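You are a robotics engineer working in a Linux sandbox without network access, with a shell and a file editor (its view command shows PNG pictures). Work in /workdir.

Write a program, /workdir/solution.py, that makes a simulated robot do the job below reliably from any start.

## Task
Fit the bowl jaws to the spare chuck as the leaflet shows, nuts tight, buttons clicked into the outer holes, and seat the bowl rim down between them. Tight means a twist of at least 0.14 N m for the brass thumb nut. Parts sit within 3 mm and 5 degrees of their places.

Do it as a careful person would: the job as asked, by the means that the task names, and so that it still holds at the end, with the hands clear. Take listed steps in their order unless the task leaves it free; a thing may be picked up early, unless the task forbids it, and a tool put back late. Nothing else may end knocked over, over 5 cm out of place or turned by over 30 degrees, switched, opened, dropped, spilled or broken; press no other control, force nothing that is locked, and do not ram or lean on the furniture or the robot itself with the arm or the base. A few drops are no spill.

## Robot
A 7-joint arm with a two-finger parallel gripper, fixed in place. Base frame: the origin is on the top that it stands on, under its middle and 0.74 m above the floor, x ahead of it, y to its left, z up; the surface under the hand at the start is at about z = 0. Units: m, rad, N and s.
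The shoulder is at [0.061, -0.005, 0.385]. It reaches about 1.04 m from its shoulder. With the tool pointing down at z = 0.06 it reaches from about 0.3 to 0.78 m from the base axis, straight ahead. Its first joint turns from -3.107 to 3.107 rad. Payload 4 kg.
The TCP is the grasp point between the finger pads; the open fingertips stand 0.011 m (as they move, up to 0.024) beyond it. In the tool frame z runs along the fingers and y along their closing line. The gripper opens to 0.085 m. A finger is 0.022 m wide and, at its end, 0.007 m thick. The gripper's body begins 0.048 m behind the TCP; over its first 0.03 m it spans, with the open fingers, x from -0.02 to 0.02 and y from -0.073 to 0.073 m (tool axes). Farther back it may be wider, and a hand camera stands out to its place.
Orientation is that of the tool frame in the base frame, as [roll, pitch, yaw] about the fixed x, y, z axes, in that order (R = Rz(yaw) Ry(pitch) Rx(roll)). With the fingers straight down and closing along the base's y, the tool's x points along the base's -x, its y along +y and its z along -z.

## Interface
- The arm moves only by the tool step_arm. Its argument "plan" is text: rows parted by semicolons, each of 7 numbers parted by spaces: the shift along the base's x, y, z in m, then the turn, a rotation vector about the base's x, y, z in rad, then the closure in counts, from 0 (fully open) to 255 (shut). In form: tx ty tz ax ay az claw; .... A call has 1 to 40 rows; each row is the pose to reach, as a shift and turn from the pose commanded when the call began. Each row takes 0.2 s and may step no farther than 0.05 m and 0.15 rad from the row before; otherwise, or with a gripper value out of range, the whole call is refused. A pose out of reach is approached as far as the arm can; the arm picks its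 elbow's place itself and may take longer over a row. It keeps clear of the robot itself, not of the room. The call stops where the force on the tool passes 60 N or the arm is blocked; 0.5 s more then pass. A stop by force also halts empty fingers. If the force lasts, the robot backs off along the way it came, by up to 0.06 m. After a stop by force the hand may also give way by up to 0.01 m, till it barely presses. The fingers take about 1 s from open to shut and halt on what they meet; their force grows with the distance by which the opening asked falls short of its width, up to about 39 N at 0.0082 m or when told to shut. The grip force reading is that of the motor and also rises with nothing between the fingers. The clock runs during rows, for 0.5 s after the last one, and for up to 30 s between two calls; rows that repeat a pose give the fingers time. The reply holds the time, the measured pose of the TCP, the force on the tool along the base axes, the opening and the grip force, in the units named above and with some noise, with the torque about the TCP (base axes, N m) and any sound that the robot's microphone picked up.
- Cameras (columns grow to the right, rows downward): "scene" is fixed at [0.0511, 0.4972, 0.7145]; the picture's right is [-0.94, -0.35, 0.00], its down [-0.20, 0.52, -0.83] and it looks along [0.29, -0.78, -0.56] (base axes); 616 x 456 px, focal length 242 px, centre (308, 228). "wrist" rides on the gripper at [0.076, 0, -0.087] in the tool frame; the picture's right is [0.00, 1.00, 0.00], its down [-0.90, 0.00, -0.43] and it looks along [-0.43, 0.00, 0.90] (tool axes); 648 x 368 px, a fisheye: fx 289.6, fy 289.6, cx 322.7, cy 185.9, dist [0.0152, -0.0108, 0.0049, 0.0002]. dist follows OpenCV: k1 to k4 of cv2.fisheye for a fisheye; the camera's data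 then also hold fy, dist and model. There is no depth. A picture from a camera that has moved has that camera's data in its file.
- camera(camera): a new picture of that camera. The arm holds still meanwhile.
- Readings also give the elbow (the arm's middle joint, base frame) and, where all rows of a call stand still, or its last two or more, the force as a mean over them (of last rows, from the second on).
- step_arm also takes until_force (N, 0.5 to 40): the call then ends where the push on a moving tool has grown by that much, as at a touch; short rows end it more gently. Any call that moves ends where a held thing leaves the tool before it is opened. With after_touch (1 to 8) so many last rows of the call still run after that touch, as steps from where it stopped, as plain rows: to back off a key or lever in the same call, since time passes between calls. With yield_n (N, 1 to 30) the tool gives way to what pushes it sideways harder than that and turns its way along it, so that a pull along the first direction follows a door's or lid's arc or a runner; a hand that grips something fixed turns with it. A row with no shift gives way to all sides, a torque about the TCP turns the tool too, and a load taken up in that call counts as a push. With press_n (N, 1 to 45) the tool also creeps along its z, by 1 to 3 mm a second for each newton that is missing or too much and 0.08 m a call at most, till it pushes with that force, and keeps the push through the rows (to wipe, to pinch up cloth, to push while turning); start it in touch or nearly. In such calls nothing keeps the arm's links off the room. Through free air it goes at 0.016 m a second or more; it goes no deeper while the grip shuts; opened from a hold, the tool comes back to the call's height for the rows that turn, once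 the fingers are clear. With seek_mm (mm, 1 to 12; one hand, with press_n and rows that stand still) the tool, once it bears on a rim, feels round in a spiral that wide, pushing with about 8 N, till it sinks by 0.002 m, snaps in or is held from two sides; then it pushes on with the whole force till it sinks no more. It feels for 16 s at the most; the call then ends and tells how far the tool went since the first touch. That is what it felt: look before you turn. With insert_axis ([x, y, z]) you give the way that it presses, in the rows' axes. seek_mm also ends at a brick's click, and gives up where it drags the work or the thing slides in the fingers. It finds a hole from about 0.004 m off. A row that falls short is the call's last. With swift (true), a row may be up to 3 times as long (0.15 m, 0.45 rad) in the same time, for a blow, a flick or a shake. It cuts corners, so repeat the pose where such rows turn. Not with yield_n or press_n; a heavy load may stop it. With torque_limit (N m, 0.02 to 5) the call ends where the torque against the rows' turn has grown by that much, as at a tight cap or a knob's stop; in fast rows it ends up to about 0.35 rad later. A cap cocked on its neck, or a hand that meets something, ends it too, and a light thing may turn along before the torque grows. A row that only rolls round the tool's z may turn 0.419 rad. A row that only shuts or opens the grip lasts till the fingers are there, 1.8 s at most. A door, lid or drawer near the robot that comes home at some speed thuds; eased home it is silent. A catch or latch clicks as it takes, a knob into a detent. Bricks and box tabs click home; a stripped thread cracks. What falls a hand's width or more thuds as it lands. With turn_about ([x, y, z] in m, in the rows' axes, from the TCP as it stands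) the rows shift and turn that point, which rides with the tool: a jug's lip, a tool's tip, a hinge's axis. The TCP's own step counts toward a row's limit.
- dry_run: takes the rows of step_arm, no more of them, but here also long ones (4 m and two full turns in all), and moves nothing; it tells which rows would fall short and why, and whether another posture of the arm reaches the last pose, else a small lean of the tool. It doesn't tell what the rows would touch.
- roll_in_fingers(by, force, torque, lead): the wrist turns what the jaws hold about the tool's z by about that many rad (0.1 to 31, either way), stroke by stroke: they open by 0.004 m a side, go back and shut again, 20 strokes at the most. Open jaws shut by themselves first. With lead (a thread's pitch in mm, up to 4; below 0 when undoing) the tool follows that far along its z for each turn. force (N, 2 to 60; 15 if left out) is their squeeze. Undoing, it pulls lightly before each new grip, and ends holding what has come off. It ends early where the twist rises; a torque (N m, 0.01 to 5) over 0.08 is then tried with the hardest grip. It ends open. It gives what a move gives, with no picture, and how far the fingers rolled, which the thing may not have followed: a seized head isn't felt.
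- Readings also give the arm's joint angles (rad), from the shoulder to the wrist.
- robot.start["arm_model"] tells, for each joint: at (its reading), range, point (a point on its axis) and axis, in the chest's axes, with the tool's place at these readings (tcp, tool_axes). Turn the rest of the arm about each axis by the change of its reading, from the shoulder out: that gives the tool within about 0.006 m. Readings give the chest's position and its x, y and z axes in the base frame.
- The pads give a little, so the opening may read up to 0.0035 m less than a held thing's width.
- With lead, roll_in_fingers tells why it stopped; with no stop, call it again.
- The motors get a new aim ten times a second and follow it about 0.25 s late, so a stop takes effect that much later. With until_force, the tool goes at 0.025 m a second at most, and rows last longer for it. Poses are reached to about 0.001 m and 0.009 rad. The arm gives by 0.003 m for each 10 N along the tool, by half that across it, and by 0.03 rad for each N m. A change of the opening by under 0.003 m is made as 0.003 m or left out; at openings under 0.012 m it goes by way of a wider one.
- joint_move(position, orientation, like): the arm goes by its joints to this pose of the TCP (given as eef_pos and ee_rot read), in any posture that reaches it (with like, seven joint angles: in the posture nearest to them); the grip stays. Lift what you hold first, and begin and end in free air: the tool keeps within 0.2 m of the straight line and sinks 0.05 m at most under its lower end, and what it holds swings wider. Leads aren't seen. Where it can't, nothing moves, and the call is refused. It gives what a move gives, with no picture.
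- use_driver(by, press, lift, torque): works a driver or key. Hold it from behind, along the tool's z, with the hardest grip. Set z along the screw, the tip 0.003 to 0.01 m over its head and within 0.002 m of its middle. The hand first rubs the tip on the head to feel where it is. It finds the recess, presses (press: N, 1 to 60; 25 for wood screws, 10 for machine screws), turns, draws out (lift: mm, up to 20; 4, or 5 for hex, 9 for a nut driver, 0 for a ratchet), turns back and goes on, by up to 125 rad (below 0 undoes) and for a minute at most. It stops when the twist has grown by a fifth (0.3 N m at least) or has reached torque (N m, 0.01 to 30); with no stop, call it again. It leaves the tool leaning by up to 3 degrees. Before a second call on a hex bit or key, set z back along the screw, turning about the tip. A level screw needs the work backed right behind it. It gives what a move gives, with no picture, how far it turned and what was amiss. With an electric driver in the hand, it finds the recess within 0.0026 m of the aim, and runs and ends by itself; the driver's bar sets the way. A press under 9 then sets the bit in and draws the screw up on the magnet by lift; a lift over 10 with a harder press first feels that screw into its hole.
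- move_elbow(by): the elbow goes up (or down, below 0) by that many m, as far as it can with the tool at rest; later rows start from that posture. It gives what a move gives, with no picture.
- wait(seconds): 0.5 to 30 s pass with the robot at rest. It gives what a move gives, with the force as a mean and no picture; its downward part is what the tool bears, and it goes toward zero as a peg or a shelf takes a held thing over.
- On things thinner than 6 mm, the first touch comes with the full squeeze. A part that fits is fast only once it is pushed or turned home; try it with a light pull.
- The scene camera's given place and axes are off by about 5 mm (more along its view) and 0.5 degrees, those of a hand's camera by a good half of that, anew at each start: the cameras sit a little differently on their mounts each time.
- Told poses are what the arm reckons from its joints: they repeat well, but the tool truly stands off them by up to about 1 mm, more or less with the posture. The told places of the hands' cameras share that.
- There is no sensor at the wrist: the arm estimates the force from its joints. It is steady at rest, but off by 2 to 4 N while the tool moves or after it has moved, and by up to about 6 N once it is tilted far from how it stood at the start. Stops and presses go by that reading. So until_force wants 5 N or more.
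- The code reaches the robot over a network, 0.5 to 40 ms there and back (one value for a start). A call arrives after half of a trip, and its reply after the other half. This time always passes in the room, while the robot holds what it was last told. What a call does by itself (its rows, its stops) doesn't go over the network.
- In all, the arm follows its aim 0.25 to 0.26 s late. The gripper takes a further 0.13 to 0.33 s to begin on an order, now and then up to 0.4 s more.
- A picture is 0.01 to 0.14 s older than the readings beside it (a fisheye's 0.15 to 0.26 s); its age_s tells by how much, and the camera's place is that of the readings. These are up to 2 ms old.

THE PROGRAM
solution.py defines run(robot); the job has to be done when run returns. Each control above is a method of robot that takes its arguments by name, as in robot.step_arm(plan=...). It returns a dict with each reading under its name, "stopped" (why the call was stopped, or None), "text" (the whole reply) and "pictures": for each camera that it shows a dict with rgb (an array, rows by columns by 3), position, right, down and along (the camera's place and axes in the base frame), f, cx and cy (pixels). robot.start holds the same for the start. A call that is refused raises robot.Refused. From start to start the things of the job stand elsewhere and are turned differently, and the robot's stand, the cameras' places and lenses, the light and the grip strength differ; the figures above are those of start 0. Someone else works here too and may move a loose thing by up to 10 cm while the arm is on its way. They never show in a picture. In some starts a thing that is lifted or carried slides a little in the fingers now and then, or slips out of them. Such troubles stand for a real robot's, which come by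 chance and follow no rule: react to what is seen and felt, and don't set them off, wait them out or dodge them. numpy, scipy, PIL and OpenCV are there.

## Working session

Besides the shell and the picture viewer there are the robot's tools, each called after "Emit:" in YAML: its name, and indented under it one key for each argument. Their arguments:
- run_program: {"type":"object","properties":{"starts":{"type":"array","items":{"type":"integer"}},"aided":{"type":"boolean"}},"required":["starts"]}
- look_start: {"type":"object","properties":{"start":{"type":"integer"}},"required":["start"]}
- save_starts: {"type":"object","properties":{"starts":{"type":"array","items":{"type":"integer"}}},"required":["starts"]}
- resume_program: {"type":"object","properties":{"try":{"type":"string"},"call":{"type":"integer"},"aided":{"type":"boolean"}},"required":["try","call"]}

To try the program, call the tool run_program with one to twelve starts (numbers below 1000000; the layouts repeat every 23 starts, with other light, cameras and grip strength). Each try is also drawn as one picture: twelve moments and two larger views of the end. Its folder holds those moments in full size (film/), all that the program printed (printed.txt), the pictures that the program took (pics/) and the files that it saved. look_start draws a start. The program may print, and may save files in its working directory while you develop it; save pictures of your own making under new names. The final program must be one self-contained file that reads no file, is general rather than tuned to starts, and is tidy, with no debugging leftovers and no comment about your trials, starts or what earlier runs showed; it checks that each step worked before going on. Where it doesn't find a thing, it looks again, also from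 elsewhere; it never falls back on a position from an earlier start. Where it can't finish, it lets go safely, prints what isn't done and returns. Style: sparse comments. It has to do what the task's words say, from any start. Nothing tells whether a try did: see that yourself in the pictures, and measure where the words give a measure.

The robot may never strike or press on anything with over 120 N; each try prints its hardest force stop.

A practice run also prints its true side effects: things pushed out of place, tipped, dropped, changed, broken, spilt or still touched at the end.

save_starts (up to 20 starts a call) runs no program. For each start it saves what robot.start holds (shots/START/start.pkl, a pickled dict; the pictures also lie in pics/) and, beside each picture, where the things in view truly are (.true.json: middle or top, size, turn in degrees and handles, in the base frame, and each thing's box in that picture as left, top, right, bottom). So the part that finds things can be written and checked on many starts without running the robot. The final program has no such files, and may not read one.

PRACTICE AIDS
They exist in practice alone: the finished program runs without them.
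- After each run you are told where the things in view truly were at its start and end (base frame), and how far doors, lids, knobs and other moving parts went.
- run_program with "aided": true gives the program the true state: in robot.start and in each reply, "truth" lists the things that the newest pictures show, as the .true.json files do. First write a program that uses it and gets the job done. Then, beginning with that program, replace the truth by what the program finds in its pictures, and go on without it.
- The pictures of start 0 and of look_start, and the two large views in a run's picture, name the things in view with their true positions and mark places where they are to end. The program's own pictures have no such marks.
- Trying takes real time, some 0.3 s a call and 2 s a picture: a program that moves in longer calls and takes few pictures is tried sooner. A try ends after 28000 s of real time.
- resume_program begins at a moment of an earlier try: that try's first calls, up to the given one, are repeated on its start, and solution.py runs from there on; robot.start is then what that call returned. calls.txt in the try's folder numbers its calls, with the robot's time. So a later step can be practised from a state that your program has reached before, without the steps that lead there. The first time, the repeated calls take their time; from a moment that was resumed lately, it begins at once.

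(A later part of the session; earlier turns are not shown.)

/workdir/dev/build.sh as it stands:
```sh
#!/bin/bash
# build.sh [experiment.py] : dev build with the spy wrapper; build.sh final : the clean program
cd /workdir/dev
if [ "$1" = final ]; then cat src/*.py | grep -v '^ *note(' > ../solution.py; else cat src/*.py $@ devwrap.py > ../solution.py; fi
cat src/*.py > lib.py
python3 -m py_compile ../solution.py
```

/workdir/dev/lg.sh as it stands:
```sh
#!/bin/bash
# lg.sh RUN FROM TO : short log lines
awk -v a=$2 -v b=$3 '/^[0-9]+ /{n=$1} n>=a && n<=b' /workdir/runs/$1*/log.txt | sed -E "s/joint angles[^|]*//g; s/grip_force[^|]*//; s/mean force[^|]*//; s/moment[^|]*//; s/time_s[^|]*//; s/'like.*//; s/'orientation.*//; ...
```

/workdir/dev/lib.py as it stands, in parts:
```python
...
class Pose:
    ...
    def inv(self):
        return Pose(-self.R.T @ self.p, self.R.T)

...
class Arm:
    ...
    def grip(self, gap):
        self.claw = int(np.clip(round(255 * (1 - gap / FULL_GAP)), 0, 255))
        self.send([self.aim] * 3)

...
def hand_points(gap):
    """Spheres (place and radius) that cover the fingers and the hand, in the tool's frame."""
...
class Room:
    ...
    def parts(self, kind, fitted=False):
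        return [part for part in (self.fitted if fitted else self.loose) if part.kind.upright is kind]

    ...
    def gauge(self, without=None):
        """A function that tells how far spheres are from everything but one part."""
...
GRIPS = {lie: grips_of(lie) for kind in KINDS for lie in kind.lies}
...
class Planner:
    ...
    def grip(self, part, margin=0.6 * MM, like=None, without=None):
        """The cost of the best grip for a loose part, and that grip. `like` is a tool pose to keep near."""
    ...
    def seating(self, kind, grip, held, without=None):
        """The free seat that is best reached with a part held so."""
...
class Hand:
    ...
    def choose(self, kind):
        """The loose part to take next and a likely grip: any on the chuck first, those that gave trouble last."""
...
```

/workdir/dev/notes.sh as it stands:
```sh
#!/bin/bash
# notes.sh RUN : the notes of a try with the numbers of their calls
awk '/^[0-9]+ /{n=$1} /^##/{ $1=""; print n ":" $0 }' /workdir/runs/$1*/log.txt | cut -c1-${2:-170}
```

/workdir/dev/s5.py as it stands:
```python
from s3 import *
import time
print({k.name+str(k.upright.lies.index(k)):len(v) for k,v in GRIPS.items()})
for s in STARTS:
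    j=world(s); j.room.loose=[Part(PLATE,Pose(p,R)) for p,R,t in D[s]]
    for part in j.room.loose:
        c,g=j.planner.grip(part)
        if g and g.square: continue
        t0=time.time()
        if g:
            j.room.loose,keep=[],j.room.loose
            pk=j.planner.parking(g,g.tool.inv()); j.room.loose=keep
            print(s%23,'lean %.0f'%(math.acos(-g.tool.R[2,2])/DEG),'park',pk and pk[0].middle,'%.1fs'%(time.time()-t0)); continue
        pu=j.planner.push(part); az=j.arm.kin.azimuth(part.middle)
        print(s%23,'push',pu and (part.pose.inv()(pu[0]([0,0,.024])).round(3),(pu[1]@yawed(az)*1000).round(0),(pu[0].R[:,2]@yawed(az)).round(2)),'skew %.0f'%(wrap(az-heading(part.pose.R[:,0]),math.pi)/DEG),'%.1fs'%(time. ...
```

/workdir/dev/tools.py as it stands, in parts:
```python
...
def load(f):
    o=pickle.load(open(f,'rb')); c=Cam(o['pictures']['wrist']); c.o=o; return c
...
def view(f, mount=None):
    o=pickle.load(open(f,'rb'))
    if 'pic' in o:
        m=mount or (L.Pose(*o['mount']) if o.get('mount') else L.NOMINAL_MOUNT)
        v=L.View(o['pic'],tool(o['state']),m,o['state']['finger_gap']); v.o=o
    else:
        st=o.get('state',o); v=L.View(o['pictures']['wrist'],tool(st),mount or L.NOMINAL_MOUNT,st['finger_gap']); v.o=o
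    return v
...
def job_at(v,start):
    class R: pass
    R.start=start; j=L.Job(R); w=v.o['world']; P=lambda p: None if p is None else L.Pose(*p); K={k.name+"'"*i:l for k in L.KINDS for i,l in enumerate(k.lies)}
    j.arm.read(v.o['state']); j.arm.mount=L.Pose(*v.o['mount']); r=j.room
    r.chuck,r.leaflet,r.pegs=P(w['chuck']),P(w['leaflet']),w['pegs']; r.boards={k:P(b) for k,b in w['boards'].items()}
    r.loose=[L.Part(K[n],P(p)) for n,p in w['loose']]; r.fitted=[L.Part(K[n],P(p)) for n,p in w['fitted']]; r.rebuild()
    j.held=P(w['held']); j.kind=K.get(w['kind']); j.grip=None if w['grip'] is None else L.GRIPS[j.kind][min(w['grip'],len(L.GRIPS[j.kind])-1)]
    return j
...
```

```bash
cd /workdir/dev; ./build.sh; cat > t19.py <<'E'
from tools import *
import os,collections
stat=collections.Counter()
for r in sorted(glob.glob('/workdir/runs/027_*')):
    st=pickle.load(open(r+'/start.pkl','rb')); seen=set(); out=[]
    for f in sorted(glob.glob(r+'/v*_wrist.pkl')):
        v=view(f); w=v.o['world']
        if not w or w['chuck'] is None or len(w['boards'])<2: continue
        key=(len(w['fitted']),w['held'] is not None)
        if key in seen or not w['loose'] and w['held'] is None: continue
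        j=job_at(v,st)
        if j.held is not None:
            if j.kind.upright is not j.kind: continue
            seen.add(key)
            g=L.GRIPS[j.kind][0]
            s=j.planner.seating(j.kind,g,j.held)
            room=s and j.room.gauge()(s@j.held.inv(),L.hand_points(g.opening))
            stat['seat',j.kind.name,None if s is None else round(room*1000)]+=1
        else:
            n=len(w['fitted']); kind=L.PLATE if n<4 else L.NUT if n<8 else L.BUTTON if n<16 else L.BOWL
            if not j.room.parts(kind): continue
            seen.add(key)
            part,_=j.choose(kind); c,g=j.planner.grip(part)
            stat['grip',kind.name,g and round(g.cost,1)]+=1
for k in sorted(stat,key=str): print(k,stat[k])
E
time python3 t19.py
```

```text
('grip', 'bowl', np.float64(0.2)) 1
('grip', 'bowl', np.float64(0.3)) 6
('grip', 'bowl', np.float64(0.4)) 3
('grip', 'bowl', np.float64(0.5)) 1
('grip', 'button', np.float64(0.0)) 83
('grip', 'button', np.float64(0.2)) 2
('grip', 'button', np.float64(0.5)) 1
('grip', 'button', np.float64(4.0)) 2
('grip', 'jaw plate', np.float64(0.0)) 36
('grip', 'jaw plate', np.float64(0.2)) 6
('grip', 'jaw plate', np.float64(0.3)) 2
('grip', 'jaw plate', np.float64(0.5)) 3
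('grip', 'jaw plate', np.float64(0.6)) 1
('grip', 'thumb nut', np.float64(0.0)) 27
('grip', 'thumb nut', np.float64(0.2)) 7
('grip', 'thumb nut', np.float64(0.3)) 2
('grip', 'thumb nut', np.float64(0.5)) 4
('grip', 'thumb nut', np.float64(0.7)) 3
('grip', 'thumb nut', np.float64(1.7)) 1
('seat', 'bowl', 33) 1
('seat', 'bowl', 34) 10
('seat', 'button', 2) 5
('seat', 'button', 3) 18
('seat', 'button', 4) 65
('seat', 'jaw plate', 3) 3
('seat', 'jaw plate', 4) 41
('seat', 'jaw plate', 5) 2
('seat', 'jaw plate', 7) 1
('seat', 'thumb nut', 3) 21
('seat', 'thumb nut', 4) 22
('seat', 'thumb nut', 6) 1
real	0m58.605s
user	0m51.921s
sys	0m4.746s
```

```bash
cd /workdir/dev; for r in ../runs/027_*; do echo $(basename $r) $(./notes.sh $(basename $r) | grep -E 'located button [12]|grip 0.0(16|25) .* False|Trying.*button' | tr '\n' ';' | cut -c1-300); done; python3 s5.py 2>&1 | tail -22; ./build.sh
```

```text
027_start139
027_start140
027_start141
027_start142
027_start144
027_start145
027_start146
027_start148 630: Trying again: the button does not go onto its seat.;
027_start149
027_start152
027_start154
027_start156
{'jaw plate0': 220, 'thumb nut0': 1176, 'thumb nut1': 188, 'thumb nut2': 1344, 'button0': 816, 'button1': 188, 'button2': 1344, 'bowl0': 816}
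0 push (array([-0.049,  0.034,  0.002]), array([ 4., 38.,  2.]), array([ 0.23,  0.25, -0.94])) skew -44 1.2s
5 push (array([0.058, 0.033, 0.004]), array([14., 35.,  1.]), array([-0.48, -0.15, -0.87])) skew 72 0.1s
9 push (array([0.045, 0.031, 0.003]), array([ -1., -38.,  -2.]), array([ 0.37, -0.33, -0.87])) skew 49 0.7s
12 lean 35 park [ 0.5859 -0.2481  0.028 ] 0.2s
13 lean 35 park [0.396  0.0097 0.028 ] 0.2s
15 push (array([-0.058,  0.042,  0.003]), array([ -8., -35., -11.]), array([ 0.38, -0.32, -0.87])) skew -38 0.9s
17 push (array([-0.057,  0.046,  0.004]), array([  9., -34., -15.]), array([ 0.41, -0.28, -0.87])) skew -68 0.6s
19 lean 25 park [ 0.5784 -0.1636  0.028 ] 0.2s
20 push (array([0.053, 0.065, 0.002]), array([ 20., -30., -12.]), array([ 0.42, -0.28, -0.87])) skew -70 0.7s
22 push (array([-0.061,  0.043,  0.004]), array([-14., -24.,  -9.]), array([ 0.38, -0.33, -0.87])) skew -21 0.8s
```

Emit:
run_program:
  starts: [161,166,170,172,173,174,176,178,180,181,182,183]

```text
start 161: the program ran to its end; ended at 1923 s after 748 calls; force stops 0; side effects: none; picture: runs/029_start161/film.png
truly, at the start (base frame, m): spare chuck middle [0.5, -0.064, 0.051], turned 139.0 degrees; jaw plate middle [0.751, -0.285, 0.023], turned 135.0 degrees; jaw plate middle [0.623, -0.167, 0.023], turned 126.0 degrees; jaw plate middle [0.725, -0.414, 0.021], turned 12.0 degrees; jaw plate middle [0.584, -0.26, 0.023], turned 135.0 degrees; turned bowl middle [0.285, 0.043, 0.046], turned 131.0 degrees; brass thumb nut middle [0.824, -0.244, 0.025], turned 135.0 degrees; rubber button middle [0.455, 0.091, 0.022], turned 131.0 degrees; rubber button middle [0.422, 0.129, 0.022], turned 131.0 degrees; brass thumb nut middle [0.781, -0.218, 0.025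], turned -97.0 degrees; rubber button middle [0.389, 0.167, 0.022], turned 131.0 degrees; rubber button middle [0.356, 0.204, 0.022], turned 131.0 degrees; rubber button middle [0.417, 0.058, 0.022], turned 131.0 degrees; rubber button middle [0.385, 0.096, 0.022], turned 131.0 degrees; rubber button middle [0.352, 0.134, 0.022], turned 131.0 degrees; rubber button middle [0.319, 0.171, 0.022], turned 131.0 degrees
truly, at the end (base frame, m): spare chuck middle [0.5, -0.064, 0.051], turned 139.0 degrees; jaw plate middle [0.464, -0.033, 0.085], turned 49.0 degrees; jaw plate middle [0.537, -0.094, 0.085], turned -131.0 degrees; jaw plate middle [0.531, -0.028, 0.085], turned -41.0 degrees; jaw plate middle [0.47, -0.1, 0.085], turned 139.0 degrees; turned bowl middle [0.5, -0.064, 0.118], turned 101.0 degrees; rubber button middle [0.443, -0.093, 0.094], turned 86.0 degrees; rubber button middle [0.562, -0.084, 0.094], turned 115.0 degrees; rubber button middle [0.481, -0.126, 0.094], turned 54.0 degrees; rubber button middle [0.521, -0.002, 0.094], turned 101.0 degrees; rubber button middle [0.558, -0.035, 0.094], turned 101.0 degrees; rubber button middle [0.53, -0.121, 0.094], turned 71.0 degrees; rubber button middle [0.438, -0.044, 0.094], turned 131.0 degrees; rubber button middle [0.471, -0.006, 0.094], turned 41.0 degrees; bowl jaws leaflet middle [0.315, -0.273, 0.133], turned 133.0 degrees; button board middle [0.33, 0.082, 0.009], turned 131.0 degrees
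[745] The jaws are fitted and the bowl is seated.

start 166: the program ran to its end; ended at 2063 s after 837 calls; force stops 0; side effects: none; picture: runs/029_start166/film.png
truly, at the start (base frame, m): spare chuck middle [0.501, 0.074, 0.051], turned -123.0 degrees; jaw plate middle [0.23, -0.233, 0.02], turned -140.0 degrees; jaw plate middle [0.409, -0.112, 0.023], turned -160.0 degrees; jaw plate middle [0.18, -0.08, 0.02], turned -104.0 degrees; jaw plate middle [0.376, -0.026, 0.023], turned -145.0 degrees; turned bowl middle [0.628, 0.278, 0.046], turned 37.0 degrees; brass thumb nut middle [0.316, -0.286, 0.025], turned -105.0 degrees; rubber button middle [0.663, 0.105, 0.022], turned 37.0 degrees; rubber button middle [0.703, 0.134, 0.022], turned 37.0 degrees; brass thumb nut middle [0.372, -0.229, 0.025], turned 38.0 degrees; rubber button middle [0.743, 0.164, 0.022], turned 37.0 degrees; rubber button middle [0.783, 0.194, 0.022], turned 37.0 degrees; brass thumb nut middle [0.42, -0.192, 0.025], turned 38.0 degrees; rubber button middle [0.633, 0.145, 0.022], turned 37.0 degrees; rubber button middle [0.673, 0.175, 0.022], turned 37.0 degrees; brass thumb nut middle [0.467, -0.155, 0.025], turned 38.0 degrees
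truly, at the end (base frame, m): spare chuck middle [0.501, 0.074, 0.051], turned -123.0 degrees; jaw plate middle [0.462, 0.1, 0.085], turned 57.0 degrees; jaw plate middle [0.541, 0.048, 0.085], turned -123.0 degrees; jaw plate middle [0.527, 0.114, 0.085], turned -33.0 degrees; jaw plate middle [0.475, 0.034, 0.085], turned 147.0 degrees; turned bowl middle [0.502, 0.074, 0.118], turned 21.0 degrees; rubber button middle [0.437, 0.086, 0.094], turned 36.0 degrees; rubber button middle [0.448, 0.037, 0.094], turned 21.0 degrees; rubber button middle [0.537, 0.021, 0.094], turned -8.0 degrees; rubber button middle [0.489, 0.01, 0.094], turned -8.0 degrees; rubber button middle [0.555, 0.11, 0.094], turned 36.0 degrees; rubber button middle [0.565, 0.062, 0.094], turned 22.0 degrees; rubber button middle [0.514, 0.138, 0.094], turned 67.0 degrees; rubber button middle [0.465, 0.127, 0.094], turned 66.0 degrees; bowl jaws leaflet middle [0.367, 0.302, 0.133], turned 45.0 degrees; button board middle [0.663, 0.23, 0.009], turned 37.0 degrees
[834] The jaws are fitted and the bowl is seated.

start 170: the program ran to its end; ended at 1994 s after 830 calls; force stops 0; side effects: none; picture: runs/029_start170/film.png
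truly, at the start (base frame, m): spare chuck middle [0.562, -0.095, 0.051], turned 149.0 degrees; jaw plate middle [0.784, -0.322, 0.023], turned 136.0 degrees; jaw plate middle [0.686, -0.228, 0.023], turned 136.0 degrees; jaw plate middle [0.755, -0.461, 0.02], turned 98.0 degrees; jaw plate middle [0.617, -0.3, 0.023], turned 136.0 degrees; turned bowl middle [0.347, 0.01, 0.046], turned 140.0 degrees; brass thumb nut middle [0.84, -0.283, 0.025], turned -146.0 degrees; rubber button middle [0.507, 0.085, 0.022], turned 140.0 degrees; rubber button middle [0.468, 0.117, 0.022], turned 140.0 degrees; brass thumb nut middle [0.813, -0.237, 0.025], turned 136.0 degrees; rubber button middle [0.43, 0.149, 0.022], turned 140.0 degrees; rubber button middle [0.391, 0.181, 0.022], turned 140.0 degrees; brass thumb nut middle [0.769, -0.196, 0.025], turned 136.0 degrees; rubber button middle [0.475, 0.047, 0.022], turned 140.0 degrees; rubber button middle [0.436, 0.079, 0.022], turned 140.0 degrees; brass thumb nut middle [0.726, -0.154, 0.025], turned 136.0 degrees
truly, at the end (base frame, m): spare chuck middle [0.561, -0.095, 0.051], turned 148.0 degrees; jaw plate middle [0.521, -0.07, 0.085], turned 58.0 degrees; jaw plate middle [0.602, -0.12, 0.085], turned -122.0 degrees; jaw plate middle [0.586, -0.055, 0.085], turned -32.0 degrees; jaw plate middle [0.536, -0.135, 0.085], turned 149.0 degrees; turned bowl middle [0.561, -0.095, 0.118], turned 125.0 degrees; rubber button middle [0.508, -0.133, 0.093], turned 127.0 degrees; rubber button middle [0.614, -0.057, 0.093], turned 125.0 degrees; rubber button middle [0.599, -0.148, 0.094], turned 95.0 degrees; rubber button middle [0.572, -0.031, 0.094], turned 125.0 degrees; rubber button middle [0.497, -0.085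, 0.093], turned 126.0 degrees; rubber button middle [0.626, -0.105, 0.094], turned 127.0 degrees; rubber button middle [0.551, -0.159, 0.094], turned 95.0 degrees; rubber button middle [0.523, -0.043, 0.093], turned 125.0 degrees; bowl jaws leaflet middle [0.383, -0.319, 0.133], turned 134.0 degrees; button board middle [0.385, 0.056, 0.009], turned 140.0 degrees
[827] The jaws are fitted and the bowl is seated.

start 172: the program ran to its end; ended at 766 s after 447 calls; force stops 0; side effects: none; picture: runs/029_start172/film.png
truly, at the start (base frame, m): spare chuck middle [0.51, -0.047, 0.051], turned 149.0 degrees; jaw plate middle [0.751, -0.285, 0.023], turned 135.0 degrees; jaw plate middle [0.655, -0.189, 0.023], turned 135.0 degrees; jaw plate middle [0.596, -0.407, 0.005], turned -39.0 degrees; jaw plate middle [0.584, -0.26, 0.023], turned 135.0 degrees; turned bowl middle [0.304, 0.054, 0.046], turned 136.0 degrees; brass thumb nut middle [0.824, -0.244, 0.025], turned 135.0 degrees; rubber button middle [0.469, 0.117, 0.022], turned 136.0 degrees; rubber button middle [0.433, 0.152, 0.022], turned 136.0 degrees; brass thumb nut middle [0.781, -0.202, 0.025], turned 135.0 degrees; rubber button middle [0.397, 0.187, 0.022], turned 136.0 degrees; rubber button middle [0.361, 0.222, 0.022], turned 136.0 degrees; brass thumb nut middle [0.739, -0.159, 0.025], turned 135.0 degrees; rubber button middle [0.434, 0.081, 0.022], turned 136.0 degrees; rubber button middle [0.398, 0.116, 0.022], turned 136.0 degrees; brass thumb nut middle [0.696, -0.117, 0.025], turned 135.0 degrees
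truly, at the end (base frame, m): spare chuck middle [0.51, -0.047, 0.051], turned 149.0 degrees; jaw plate middle [0.551, -0.071, 0.085], turned -121.0 degrees; jaw plate middle [0.606, -0.109, 0.005], turned -179.0 degrees; jaw plate middle [0.535, -0.006, 0.085], turned -31.0 degrees; jaw plate middle [0.486, -0.088, 0.085], turned 149.0 degrees; turned bowl middle [0.304, 0.054, 0.046], turned 136.0 degrees; brass thumb nut middle [0.829, -0.25, 0.025], turned 135.0 degrees; rubber button middle [0.469, 0.117, 0.022], turned 136.0 degrees; rubber button middle [0.433, 0.152, 0.022], turned 136.0 degrees; brass thumb nut middle [0.787, -0.208, 0.025], turned 135.0 degrees; rubber button middle [0.397, 0.187, 0.022], turned 136.0 degrees; rubber button middle [0.361, 0.222, 0.022], turned 136.0 degrees; brass thumb nut middle [0.745, -0.165, 0.025], turned 135.0 degrees; rubber button middle [0.434, 0.081, 0.022], turned 136.0 degrees; rubber button middle [0.398, 0.116, 0.022], turned 136.0 degrees; brass thumb nut middle [0.702, -0.123, 0.025], turned 135.0 degrees
[84] Trying again: the jaw plate slipped out of the fingers.
[271] Trying again: no grip on a jaw plate is clear.
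[281] Trying again: no grip on a jaw plate is clear.
[291] Trying again: no grip on a jaw plate is clear.
[301] Trying again: no grip on a jaw plate is clear.
[311] Trying again: no grip on a jaw plate is clear.
[321] Trying again: no grip on a jaw plate is clear.
[331] Trying again: no grip on a jaw plate is clear.
[341] Trying again: no grip on a jaw plate is clear.
[351] Trying again: no grip on a jaw plate is clear.
[361] Trying again: no grip on a jaw plate is clear.
[371] Trying again: no grip on a jaw plate is clear.
[381] Trying again: no grip on a jaw plate is clear.
[391] Trying again: no grip on a jaw plate is clear.
[401] Trying again: no grip on a jaw plate is clear.
[411] Trying again: no grip on a jaw plate is clear.
[421] Trying again: no grip on a jaw plate is clear.
[431] Trying again: no grip on a jaw plate is clear.
[441] Trying again: no grip on a jaw plate is clear.
[444] Stopped: no grip on a jaw plate is clear. Not fitted: 1 x jaw plate, 4 x thumb nut, 8 x button, 1 x bowl.

start 173: the program ran to its end; ended at 1100 s after 651 calls; force stops 0; side effects: none; picture: runs/029_start173/film.png
truly, at the start (base frame, m): spare chuck middle [0.545, -0.068, 0.051], turned 130.0 degrees; jaw plate middle [0.807, -0.347, 0.019], turned 147.0 degrees; jaw plate middle [0.655, -0.189, 0.023], turned 135.0 degrees; jaw plate middle [0.683, -0.314, 0.023], turned -145.0 degrees; jaw plate middle [0.584, -0.26, 0.023], turned 135.0 degrees; turned bowl middle [0.285, 0.068, 0.046], turned 125.0 degrees; brass thumb nut middle [0.824, -0.244, 0.025], turned 135.0 degrees; rubber button middle [0.459, 0.099, 0.022], turned 125.0 degrees; rubber button middle [0.43, 0.14, 0.022], turned 125.0 degrees; brass thumb nut middle [0.781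, -0.202, 0.025], turned 135.0 degrees; rubber button middle [0.402, 0.181, 0.022], turned 125.0 degrees; rubber button middle [0.373, 0.222, 0.022], turned 125.0 degrees; brass thumb nut middle [0.739, -0.159, 0.025], turned 135.0 degrees; rubber button middle [0.418, 0.07, 0.022], turned 125.0 degrees; rubber button middle [0.389, 0.111, 0.022], turned 125.0 degrees; rubber button middle [0.361, 0.152, 0.022], turned 125.0 degrees
truly, at the end (base frame, m): spare chuck middle [0.546, -0.068, 0.051], turned 130.0 degrees; jaw plate middle [0.516, -0.032, 0.085], turned 40.0 degrees; jaw plate middle [0.576, -0.105, 0.085], turned -140.0 degrees; jaw plate middle [0.54, -0.143, 0.016], turned 162.0 degrees; jaw plate middle [0.509, -0.099, 0.085], turned 130.0 degrees; turned bowl middle [0.285, 0.068, 0.046], turned 125.0 degrees; brass thumb nut middle [0.827, -0.247, 0.025], turned 136.0 degrees; rubber button middle [0.459, 0.099, 0.022], turned 125.0 degrees; rubber button middle [0.43, 0.14, 0.022], turned 125.0 degrees; brass thumb nut middle [0.784, -0.205, 0.025], turned 136.0 degrees; rubber button middle [0.402, 0.181, 0.022], turned 125.0 degrees; rubber button middle [0.373, 0.222, 0.022], turned 125.0 degrees; brass thumb nut middle [0.741, -0.163, 0.025], turned 136.0 degrees; brass thumb nut middle [0.698, -0.121, 0.025], turned 136.0 degrees; rubber button middle [0.361, 0.152, 0.022], turned 125.0 degrees; rubber button middle [0.332, 0.193, 0.022], turned 125.0 degrees
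[42] Trying again: the jaw plate slipped out of the fingers.
[306] Trying again: a jaw plate is not where it was.
[386] Trying again: no grip on a jaw plate is clear.
[477] Trying again: a jaw plate is not where it was.
[491] Trying again: a jaw plate is not where it was.
[505] Trying again: a jaw plate is not where it was.
[519] Trying again: a jaw plate is not where it was.
[533] Trying again: a jaw plate is not where it was.
[547] Trying again: a jaw plate is not where it was.
[561] Trying again: a jaw plate is not where it was.
[575] Trying again: a jaw plate is not where it was.
[589] Trying again: a jaw plate is not where it was.
[603] Trying again: a jaw plate is not where it was.
[617] Trying again: a jaw plate is not where it was.
[631] Trying again: a jaw plate is not where it was.
[645] Trying again: a jaw plate is not where it was.
[648] Stopped: a jaw plate is not where it was. Not fitted: 1 x jaw plate, 4 x thumb nut, 8 x button, 1 x bowl.

start 174: the program ran to its end; ended at 5080 s after 3094 calls; force stops 1, the hardest at 61 N; side effects: none; picture: runs/029_start174/film.png
truly, at the start (base frame, m): spare chuck middle [0.531, -0.125, 0.051], turned -117.0 degrees; jaw plate middle [0.751, -0.356, 0.023], turned 135.0 degrees; jaw plate middle [0.655, -0.26, 0.023], turned 135.0 degrees; jaw plate middle [0.702, -0.477, 0.023], turned -160.0 degrees; jaw plate middle [0.584, -0.331, 0.023], turned 135.0 degrees; turned bowl middle [0.302, -0.033, 0.046], turned 141.0 degrees; brass thumb nut middle [0.824, -0.315, 0.025], turned 135.0 degrees; rubber button middle [0.461, 0.045, 0.022], turned 141.0 degrees; rubber button middle [0.422, 0.076, 0.022], turned 141.0 degrees; brass thumb nut middle [0.781, -0.272, 0.025],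 turned 135.0 degrees; rubber button middle [0.383, 0.107, 0.022], turned 141.0 degrees; rubber button middle [0.344, 0.139, 0.022], turned 141.0 degrees; brass thumb nut middle [0.739, -0.23, 0.025], turned 135.0 degrees; rubber button middle [0.43, 0.006, 0.022], turned 141.0 degrees; rubber button middle [0.391, 0.037, 0.022], turned 141.0 degrees; brass thumb nut middle [0.721, -0.192, 0.025], turned -3.0 degrees
truly, at the end (base frame, m): spare chuck middle [0.532, -0.125, 0.051], turned -119.0 degrees; jaw plate middle [0.49, -0.103, 0.085], turned 61.0 degrees; jaw plate middle [0.574, -0.148, 0.085], turned -119.0 degrees; jaw plate middle [0.555, -0.083, 0.085], turned 147.0 degrees; jaw plate middle [0.509, -0.167, 0.085], turned 151.0 degrees; turned bowl middle [0.302, -0.033, 0.046], turned 141.0 degrees; brass thumb nut middle [0.516, -0.154, 0.097], turned 128.0 degrees; rubber button middle [0.467, -0.118, 0.093], turned 140.0 degrees; rubber button middle [0.481, -0.166, 0.094], turned 140.0 degrees; brass thumb nut middle [0.548, -0.096, 0.097], turned 128.0 degrees; rubber button middle [0.583, -0.086, 0.093], turned 136.0 degrees; rubber button middle [0.459, 0.017, 0.031], turned 116.0 degrees; brass thumb nut middle [0.561, -0.141, 0.097], turned 8.0 degrees; rubber button middle [0.597, -0.133, 0.093], turned 138.0 degrees; rubber button middle [0.525, -0.19, 0.093], turned 125.0 degrees; brass thumb nut middle [0.503, -0.109, 0.097], turned -55.0 degrees
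[89] Trying again: a jaw plate is not where it was.
[161] Trying again: the jaw plate slipped out of the fingers.
[888] Trying again: a button does not go home.
[1050] Trying again: a button does not go home.
[1207] Trying again: a button does not go home.
[1362] Trying again: a button does not go home.
[1518] Trying again: a button does not go home.
[1676] Trying again: a button does not go home.
[1833] Trying again: a button does not go home.
[1993] Trying again: a button does not go home.
[2157] Trying again: a button does not go home.
[2186] Trying again: the button does not go onto its seat.
[2197] Trying again: the button does not go onto its seat.
[2355] Trying again: a button does not go home.
[2515] Trying again: a button does not go home.
[2544] Trying again: the button does not go onto its seat.
[2555] Trying again: the button does not go onto its seat.
[2568] Trying again: a button is not where it was.
[2683] Trying again: a move was stopped (stopped in row 4: the held thing left the tool; the commanded pose is now the measured one).
[2893] Trying again: a button does not go home.
[3052] Trying again: a button does not go home.
[3082] Trying again: the button does not go onto its seat.
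[3084] Stopped: the button does not go onto its seat. Not fitted: 1 x button, 1 x bowl.

start 176: the program ran to its end; ended at 1940 s after 758 calls; force stops 0; side effects: none; picture: runs/029_start176/film.png
truly, at the start (base frame, m): spare chuck middle [0.515, -0.098, 0.051], turned 132.0 degrees; jaw plate middle [0.751, -0.285, 0.023], turned 135.0 degrees; jaw plate middle [0.655, -0.189, 0.023], turned 135.0 degrees; jaw plate middle [0.699, -0.444, 0.02], turned -177.0 degrees; jaw plate middle [0.584, -0.26, 0.023], turned 135.0 degrees; turned bowl middle [0.283, 0.049, 0.046], turned 131.0 degrees; brass thumb nut middle [0.81, -0.233, 0.025], turned -2.0 degrees; rubber button middle [0.453, 0.098, 0.022], turned 131.0 degrees; rubber button middle [0.42, 0.135, 0.022], turned 131.0 degrees; brass thumb nut middle [0.781, -0.202, 0.025], turned 135.0 degrees; rubber button middle [0.387, 0.173, 0.022], turned 131.0 degrees; rubber button middle [0.354, 0.211, 0.022], turned 131.0 degrees; rubber button middle [0.415, 0.065, 0.022], turned 131.0 degrees; rubber button middle [0.382, 0.102, 0.022], turned 131.0 degrees; rubber button middle [0.35, 0.14, 0.022], turned 131.0 degrees; rubber button middle [0.317, 0.178, 0.022], turned 131.0 degrees
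truly, at the end (base frame, m): spare chuck middle [0.515, -0.098, 0.051], turned 132.0 degrees; jaw plate middle [0.484, -0.063, 0.085], turned 41.0 degrees; jaw plate middle [0.546, -0.134, 0.085], turned -139.0 degrees; jaw plate middle [0.551, -0.067, 0.085], turned -49.0 degrees; jaw plate middle [0.48, -0.129, 0.085], turned 132.0 degrees; turned bowl middle [0.516, -0.098, 0.118], turned 101.0 degrees; rubber button middle [0.573, -0.127, 0.094], turned 116.0 degrees; rubber button middle [0.577, -0.077, 0.094], turned 116.0 degrees; rubber button middle [0.536, -0.159, 0.094], turned 86.0 degrees; rubber button middle [0.544, -0.04, 0.094], turned 72.0 degrees; rubber button middle [0.457, -0.07, 0.094], turned 116.0 degrees; rubber button middle [0.454, -0.119, 0.094], turned 71.0 degrees; rubber button middle [0.487, -0.156, 0.094], turned 26.0 degrees; rubber button middle [0.494, -0.037, 0.094], turned 72.0 degrees; bowl jaws leaflet middle [0.341, -0.285, 0.133], turned 136.0 degrees; jaw board middle [0.689, -0.251, 0.013], turned 135.0 degrees
[755] The jaws are fitted and the bowl is seated.

start 178: the program ran to its end; ended at 2115 s after 841 calls; force stops 0; side effects: none; picture: runs/029_start178/film.png
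truly, at the start (base frame, m): spare chuck middle [0.544, -0.037, 0.051], turned 138.0 degrees; jaw plate middle [0.781, -0.348, 0.022], turned -138.0 degrees; jaw plate middle [0.66, -0.178, 0.023], turned 134.0 degrees; jaw plate middle [0.637, -0.385, 0.018], turned -7.0 degrees; jaw plate middle [0.588, -0.248, 0.023], turned 134.0 degrees; turned bowl middle [0.29, 0.058, 0.046], turned 132.0 degrees; brass thumb nut middle [0.805, -0.232, 0.025], turned -101.0 degrees; rubber button middle [0.459, 0.109, 0.022], turned 132.0 degrees; rubber button middle [0.425, 0.146, 0.022], turned 132.0 degrees; brass thumb nut middle [0.786, -0.193, 0.025], turned 134.0 degrees; rubber button middle [0.392, 0.183, 0.022], turned 132.0 degrees; rubber button middle [0.359, 0.22, 0.022], turned 132.0 degrees; brass thumb nut middle [0.745, -0.149, 0.025], turned 134.0 degrees; rubber button middle [0.422, 0.075, 0.022], turned 132.0 degrees; rubber button middle [0.388, 0.113, 0.022], turned 132.0 degrees; brass thumb nut middle [0.703, -0.106, 0.025], turned 134.0 degrees
truly, at the end (base frame, m): spare chuck middle [0.544, -0.037, 0.051], turned 138.0 degrees; jaw plate middle [0.509, -0.006, 0.085], turned 48.0 degrees; jaw plate middle [0.58, -0.069, 0.085], turned -131.0 degrees; jaw plate middle [0.577, -0.002, 0.085], turned -42.0 degrees; jaw plate middle [0.513, -0.073, 0.085], turned 138.0 degrees; turned bowl middle [0.545, -0.038, 0.118], turned 117.0 degrees; rubber button middle [0.483, -0.016, 0.093], turned 117.0 degrees; rubber button middle [0.567, 0.024, 0.094], turned 70.0 degrees; rubber button middle [0.573, -0.096, 0.093], turned 42.0 degrees; rubber button middle [0.523, -0.098, 0.094], turned 57.0 degrees; rubber button middle [0.604, -0.009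, 0.094], turned 101.0 degrees; rubber button middle [0.486, -0.065, 0.094], turned 107.0 degrees; rubber button middle [0.606, -0.058, 0.094], turned 102.0 degrees; rubber button middle [0.517, 0.021, 0.094], turned 72.0 degrees; button board middle [0.334, 0.098, 0.009], turned 132.0 degrees; jaw board middle [0.693, -0.24, 0.013], turned 134.0 degrees
[534] Trying again: the button slipped out of the fingers.
[838] The jaws are fitted and the bowl is seated.

start 180: the program ran to its end; ended at 1970 s after 778 calls; force stops 0; side effects: none; picture: runs/029_start180/film.png
truly, at the start (base frame, m): spare chuck middle [0.48, 0.002, 0.051], turned 138.0 degrees; jaw plate middle [0.698, -0.248, 0.023], turned 133.0 degrees; jaw plate middle [0.606, -0.148, 0.023], turned 133.0 degrees; jaw plate middle [0.646, -0.396, 0.021], turned 111.0 degrees; jaw plate middle [0.532, -0.216, 0.023], turned 133.0 degrees; turned bowl middle [0.254, 0.084, 0.046], turned 132.0 degrees; brass thumb nut middle [0.772, -0.209, 0.025], turned 133.0 degrees; rubber button middle [0.423, 0.135, 0.022], turned 132.0 degrees; rubber button middle [0.39, 0.172, 0.022], turned 132.0 degrees; brass thumb nut middle [0.731, -0.165, 0.025], turned 133.0 degrees; rubber button middle [0.356, 0.209, 0.022], turned 132.0 degrees; rubber button middle [0.323, 0.247, 0.022], turned 132.0 degrees; brass thumb nut middle [0.69, -0.121, 0.025], turned 133.0 degrees; rubber button middle [0.386, 0.102, 0.022], turned 132.0 degrees; rubber button middle [0.352, 0.139, 0.022], turned 132.0 degrees; brass thumb nut middle [0.65, -0.077, 0.025], turned 133.0 degrees
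truly, at the end (base frame, m): spare chuck middle [0.48, 0.002, 0.051], turned 138.0 degrees; jaw plate middle [0.445, 0.035, 0.085], turned 47.0 degrees; jaw plate middle [0.515, -0.03, 0.085], turned -133.0 degrees; jaw plate middle [0.512, 0.038, 0.085], turned -43.0 degrees; jaw plate middle [0.448, -0.033, 0.085], turned 138.0 degrees; turned bowl middle [0.48, 0.002, 0.118], turned -92.0 degrees; rubber button middle [0.542, -0.02, 0.094], turned 102.0 degrees; rubber button middle [0.539, 0.03, 0.094], turned 72.0 degrees; rubber button middle [0.458, -0.059, 0.093], turned 42.0 degrees; rubber button middle [0.452, 0.061, 0.093], turned 117.0 degrees; rubber button middle [0.419, 0.025, 0.093], turned 131.0 degrees; rubber button middle [0.421, -0.026, 0.094], turned 102.0 degrees; rubber button middle [0.508, -0.057, 0.094], turned 57.0 degrees; rubber button middle [0.502, 0.064, 0.094], turned 73.0 degrees; button board middle [0.298, 0.124, 0.009], turned 132.0 degrees; bowl jaws leaflet middle [0.265, -0.225, 0.133], turned 140.0 degrees
[90] Trying again: a jaw plate is not where it was.
[160] Trying again: the jaw plate slipped out of the fingers.
[741] Trying again: the bowl slipped out of the fingers.
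[775] The jaws are fitted and the bowl is seated.

start 181: the program ran to its end; ended at 2013 s after 797 calls; force stops 0; side effects: none; picture: runs/029_start181/film.png
truly, at the start (base frame, m): spare chuck middle [0.507, -0.071, 0.051], turned 154.0 degrees; jaw plate middle [0.797, -0.364, 0.016], turned 44.0 degrees; jaw plate middle [0.643, -0.172, 0.023], turned -58.0 degrees; jaw plate middle [0.633, -0.459, 0.016], turned -144.0 degrees; jaw plate middle [0.573, -0.262, 0.023], turned 131.0 degrees; turned bowl middle [0.265, 0.018, 0.046], turned 135.0 degrees; brass thumb nut middle [0.813, -0.262, 0.025], turned 131.0 degrees; rubber button middle [0.431, 0.078, 0.022], turned 135.0 degrees; rubber button middle [0.396, 0.113, 0.022], turned 135.0 degrees; brass thumb nut middle [0.774, -0.217, 0.025], turned 131.0 degrees; rubber button middle [0.361, 0.148, 0.022], turned 135.0 degrees; rubber button middle [0.325, 0.184, 0.022], turned 135.0 degrees; brass thumb nut middle [0.734, -0.172, 0.025], turned 131.0 degrees; rubber button middle [0.396, 0.042, 0.022], turned 135.0 degrees; rubber button middle [0.361, 0.078, 0.022], turned 135.0 degrees; brass thumb nut middle [0.701, -0.139, 0.025], turned -22.0 degrees
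truly, at the end (base frame, m): spare chuck middle [0.507, -0.071, 0.051], turned 154.0 degrees; jaw plate middle [0.528, -0.028, 0.085], turned -27.0 degrees; jaw plate middle [0.465, -0.05, 0.085], turned 64.0 degrees; jaw plate middle [0.486, -0.113, 0.085], turned 154.0 degrees; jaw plate middle [0.55, -0.092, 0.085], turned -116.0 degrees; turned bowl middle [0.507, -0.071, 0.118], turned -90.0 degrees; rubber button middle [0.459, -0.114, 0.094], turned 105.0 degrees; rubber button middle [0.556, -0.028, 0.094], turned 135.0 degrees; rubber button middle [0.55, -0.12, 0.094], turned 90.0 degrees; rubber button middle [0.511, -0.006, 0.094], turned 150.0 degrees; rubber button middle [0.442, -0.067, 0.094], turned 120.0 degrees; rubber button middle [0.503, -0.136, 0.094], turned 90.0 degrees; rubber button middle [0.572, -0.075, 0.094], turned 90.0 degrees; rubber button middle [0.465, -0.022, 0.094], turned 90.0 degrees; button board middle [0.308, 0.06, 0.009], turned 135.0 degrees; jaw board middle [0.679, -0.26, 0.013], turned 131.0 degrees
[130] Trying again: a jaw plate is not where it was.
[794] The jaws are fitted and the bowl is seated.

start 182: the program ran to its end; ended at 1961 s after 779 calls; force stops 0; side effects: none; picture: runs/029_start182/film.png
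truly, at the start (base frame, m): spare chuck middle [0.476, -0.167, 0.051], turned -142.0 degrees; jaw plate middle [0.711, -0.384, 0.023], turned 138.0 degrees; jaw plate middle [0.609, -0.294, 0.023], turned 138.0 degrees; jaw plate middle [0.613, -0.475, 0.023], turned -92.0 degrees; jaw plate middle [0.543, -0.368, 0.023], turned 138.0 degrees; turned bowl middle [0.26, -0.06, 0.046], turned 134.0 degrees; brass thumb nut middle [0.781, -0.338, 0.025], turned 138.0 degrees; rubber button middle [0.427, -0.004, 0.022], turned 134.0 degrees; rubber button middle [0.392, 0.032, 0.022], turned 134.0 degrees; brass thumb nut middle [0.736, -0.299, 0.025], turned 138.0 degrees; rubber button middle [0.358, 0.068, 0.022], turned 134.0 degrees; rubber button middle [0.323, 0.105, 0.022], turned 134.0 degrees; brass thumb nut middle [0.691, -0.259, 0.025], turned 138.0 degrees; rubber button middle [0.391, -0.038, 0.022], turned 134.0 degrees; rubber button middle [0.356, -0.002, 0.022], turned 134.0 degrees; brass thumb nut middle [0.646, -0.219, 0.025], turned 138.0 degrees
truly, at the end (base frame, m): spare chuck middle [0.477, -0.167, 0.051], turned -142.0 degrees; jaw plate middle [0.447, -0.13, 0.085], turned 38.0 degrees; jaw plate middle [0.506, -0.204, 0.085], turned -141.0 degrees; jaw plate middle [0.514, -0.138, 0.085], turned -52.0 degrees; jaw plate middle [0.439, -0.197, 0.085], turned 128.0 degrees; turned bowl middle [0.477, -0.168, 0.118], turned -91.0 degrees; rubber button middle [0.539, -0.15, 0.094], turned 104.0 degrees; rubber button middle [0.414, -0.185, 0.094], turned 74.0 degrees; rubber button middle [0.444, -0.224, 0.094], turned 44.0 degrees; rubber button middle [0.459, -0.104, 0.094], turned 43.0 degrees; rubber button middle [0.42,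 -0.135, 0.094], turned 104.0 degrees; rubber button middle [0.534, -0.198, 0.094], turned 74.0 degrees; rubber button middle [0.495, -0.23, 0.094], turned 59.0 degrees; rubber button middle [0.509, -0.111, 0.094], turned -166.0 degrees; bowl jaws leaflet middle [0.276, -0.373, 0.133], turned 138.0 degrees; button board middle [0.303, -0.019, 0.009], turned 134.0 degrees
[101] Trying again: the jaw plate slipped out of the fingers.
[180] Trying again: the thumb nut slipped out of the fingers.
[306] Trying again: the thumb nut slipped out of the fingers.
[776] The jaws are fitted and the bowl is seated.

start 183: the program ran to its end; ended at 1907 s after 738 calls; force stops 0; side effects: none; picture: runs/029_start183/film.png
truly, at the start (base frame, m): spare chuck middle [0.518, -0.06, 0.051], turned 144.0 degrees; jaw plate middle [0.764, -0.332, 0.023], turned 126.0 degrees; jaw plate middle [0.659, -0.177, 0.023], turned 136.0 degrees; jaw plate middle [0.701, -0.429, 0.021], turned 167.0 degrees; jaw plate middle [0.589, -0.248, 0.023], turned 136.0 degrees; turned bowl middle [0.301, 0.053, 0.046], turned 135.0 degrees; rubber button middle [0.467, 0.113, 0.022], turned 135.0 degrees; rubber button middle [0.431, 0.148, 0.022], turned 135.0 degrees; brass thumb nut middle [0.76, -0.187, 0.025], turned 27.0 degrees; rubber button middle [0.396, 0.184, 0.022], turned 135.0 degrees; rubber button middle [0.361, 0.219, 0.022], turned 135.0 degrees; brass thumb nut middle [0.742, -0.146, 0.025], turned 136.0 degrees; rubber button middle [0.431, 0.078, 0.022], turned 135.0 degrees; rubber button middle [0.396, 0.113, 0.022], turned 135.0 degrees; brass thumb nut middle [0.699, -0.104, 0.025], turned 136.0 degrees; rubber button middle [0.361,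 0.148, 0.022], turned 135.0 degrees
truly, at the end (base frame, m): spare chuck middle [0.518, -0.06, 0.051], turned 144.0 degrees; jaw plate middle [0.48, -0.032, 0.085], turned 54.0 degrees; jaw plate middle [0.557, -0.087, 0.085], turned -126.0 degrees; jaw plate middle [0.546, -0.022, 0.085], turned -36.0 degrees; jaw plate middle [0.491, -0.098, 0.085], turned 144.0 degrees; turned bowl middle [0.519, -0.06, 0.118], turned 120.0 degrees; rubber button middle [0.574, -0.027, 0.094], turned 135.0 degrees; rubber button middle [0.455, -0.045, 0.094], turned 135.0 degrees; rubber button middle [0.553, -0.115, 0.094], turned 120.0 degrees; rubber button middle [0.534, 0.003, 0.094], turned 120.0 degrees; rubber button middle [0.463, -0.094, 0.094], turned 135.0 degrees; rubber button middle [0.582, -0.075, 0.094], turned 135.0 degrees; rubber button middle [0.504, -0.123, 0.094], turned 105.0 degrees; rubber button middle [0.485, -0.005, 0.094], turned 120.0 degrees; bowl jaws leaflet middle [0.352, -0.298, 0.133], turned 142.0 degrees; button board middle [0.343, 0.095, 0.009], turned 135.0 degrees
[735] The jaws are fitted and the bowl is seated.
```

```bash
cd /workdir/dev; ./notes.sh 029_start172 150 | awk -F: '$1>60 && $1<300'; ./lg.sh 029_start172 74 90 230
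```

```text
63: lower 0.0314 [-1. -0.9 3.7]
67: sight 0.63 291 [-0.2548 0.0351]
67: confirm 0.94 0.94 200 [-0.1755 -0.4678 0. ] 0.5274
76: grip 0.0585 0.0 0.0 True
84: Trying again: the jaw plate slipped out of the fingers.
91: search [3]
98: grip 0.0585 5.0 0.1745 True
108: feel 0.94 176 [ 0.1829 0.1613 -0.2846] [ 0.3134 0.0225 -0.0969] 0.0589
108: sight 0.97 188 [ 0.0987 -0.1274]
108: offer [ -0.4818 0.2405 -22.5002]
111: feel 0.94 176 [-0.0161 -0.0023 -0.0102] [-0.0552 0.0011 0.0105] 0.0589
111: sight 0.95 215 [ 0.2014 -0.059 ]
111: offer [ 0.74 0.289 -0.0088]
113: lower 0.4084 [ 0.7 -0.7 3.2]
117: sight 0.76 321 [0.1309 0.1279]
117: confirm 0.89 0.88 204 [-0.128 -0.0673 0. ] 0.2337
126: grip 0.0585 0.0 0.5 True
136: feel 0.96 175 [0.0546 0.0363 0.1216] [-0.1281 -0.1422 0.1594] 0.0589
136: sight 1.00 289 [-0.3186 -0.2538]
136: offer [ -0.4261 -0.1347 -21.9837]
139: feel 1.00 174 [ 0.0633 -0.0032 -0.0557] [ 0.0001 -0.0083 0.0112] 0.0589
139: sight 0.97 241 [-0.1439 0.2632]
139: offer [-0.2269 -0.0405 -0.2397]
141: lower 0.2399 [-0.9 -1.6 5.1]
145: sight 0.77 365 [ 0.0417 -0.1579]
145: confirm 0.95 0.95 204 [ 0.0755 -0.0155 0. ] 0.1068
155: located jaw plate [ 0.5968 -0.1195 0.0203] 20.8862 48.5095
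156: push [ -1.1619 36.5904 -10.1879] [ 0. 0. -1.]
168: search [1]
178: push [-1.7209 37.961 0. ] [-0.2418 0.2418 -0.9397]
188: search [1]
198: push [ -3.8034 -37.8092 0. ] [-0.1228 -0.1228 -0.9848]
209: search [1]
218: push [-12.2906 -29.2612 0. ] [ 0. 0. -1.]
227: search [1]
236: push [16.4656 18.8393 0. ] [-0.0449 0.1677 -0.9848]
245: search [1]
254: push [14.3567 14.3417 0. ] [-0.0885 0.3304 -0.9397]
263: search [1]
271: Trying again: no grip on a jaw plate is clear.
281: Trying again: no grip on a jaw plate is clear.
291: Trying again: no grip on a jaw plate is clear.
74 step_arm {'rows': (6, ' 0.0000 -0.0004 -0.0450 0 0 0 49')} -> p: [0.6549, -0.189, 0.0692] ee_rot: [-3.138, 0.0, -0.789] F: [0.5, 0.2, 1.7] g: 0.0694 
76 camera wrist
## grip 0.0585 0.0 0.0 True
77 step_arm {'rows': (3, ' 0 0 0 0 0 0 49')} -> p: [0.6549, -0.189, 0.0691] ee_rot: [-3.138, 0.0, -0.789] F: [0.5, 0.2, 1.7] g: 0.0694 
78 step_arm {'rows': (3, ' -0.0003 0.0002 -0.0080 0 0 0.0020 49')} -> p: [0.6553, -0.1889, 0.0607] ee_rot: [-3.138, 0.0, -0.789] F: [1.1, 0.6, 3.0] g: 0.0691 
79 step_arm {'until_force': 8, 'rows': (6, ' 0 0 -0.0220 0 0 0 49')} -> p: [0.6547, -0.189, 0.0386] ee_rot: [-3.138, 0.0, -0.789] F: [1.4, -0.2, 0.6] g: 0.0691 
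80 step_arm {'rows': (3, ' 0 0 0 0 0 0 255')} -> p: [0.6546, -0.1889, 0.0392] ee_rot: [-3.138, 0.001, -0.789] F: [1.1, 0.1, -0.1] g: 0.0589 
81 step_arm {'rows': (6, ' 0 0 0.0120 0 0 0 255')} -> p: [0.6552, -0.1886, 0.0506] ee_rot: [-3.138, 0.0, -0.789] F: [1.5, 0.9, -2.6] g: 0.0589 
82 step_arm {'rows': (5, ' 0 0 0.0250 0 0 0 255')} -> p: [0.6551, -0.1889, 0.0758] ee_rot: [-3.138, 0.001, -0.789] F: [-0.2, 1.9, -0.7] g: 0.0589 
83 joint_move {'position': [0.6551, -0.1889, 0.1], -> p: [0.6548, -0.1889, 0.0999] ee_rot: [-3.138, 0.0, -0.789] F: [1.4, 0.3, -0.9] g: 0.0589 
84 joint_move {'position': [0.5505, -0.0711, 0.1496], -> p: [0.5724, -0.0888, 0.1432] ee_rot: [3.138, 0.0, 0.717] F: [1.0, -0.6, 0.7] g: 0.0314 stopped: the held thing left the tool
## Trying again: the jaw plate slipped out of the fingers.
86 step_arm {'rows': (3, ' 0 0 0 0 0 0 165')} -> p: [0.5725, -0.0885, 0.1432] ee_rot: [3.14, -0.002, 0.717] F: [1.4, -0.9, -0.1] g: 0.0301 
87 step_arm {'rows': (6, ' 0 0 0.0400 0 0 0 165')} -> p: [0.5722, -0.0885, 0.1829] ee_rot: [3.14, -0.002, 0.717] F: [2.0, 0.0, -0.8] g: 0.0301 
88 step_arm {'rows': (3, ' 0 0 0 0 0 0 0')} -> p: [0.5721, -0.0885, 0.1827] ee_rot: [3.14, -0.002, 0.717] F: [2.0, -0.1, -0.7] g: 0.0851 
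89 joint_move {'position': [0.5323, -0.0799, 0.2133], -> p: [0.5322, -0.0803, 0.2135] ee_rot: [3.138, -0.319, -0.171] F: [1.4, 0.1, -0.6] g: 0.0851 
```

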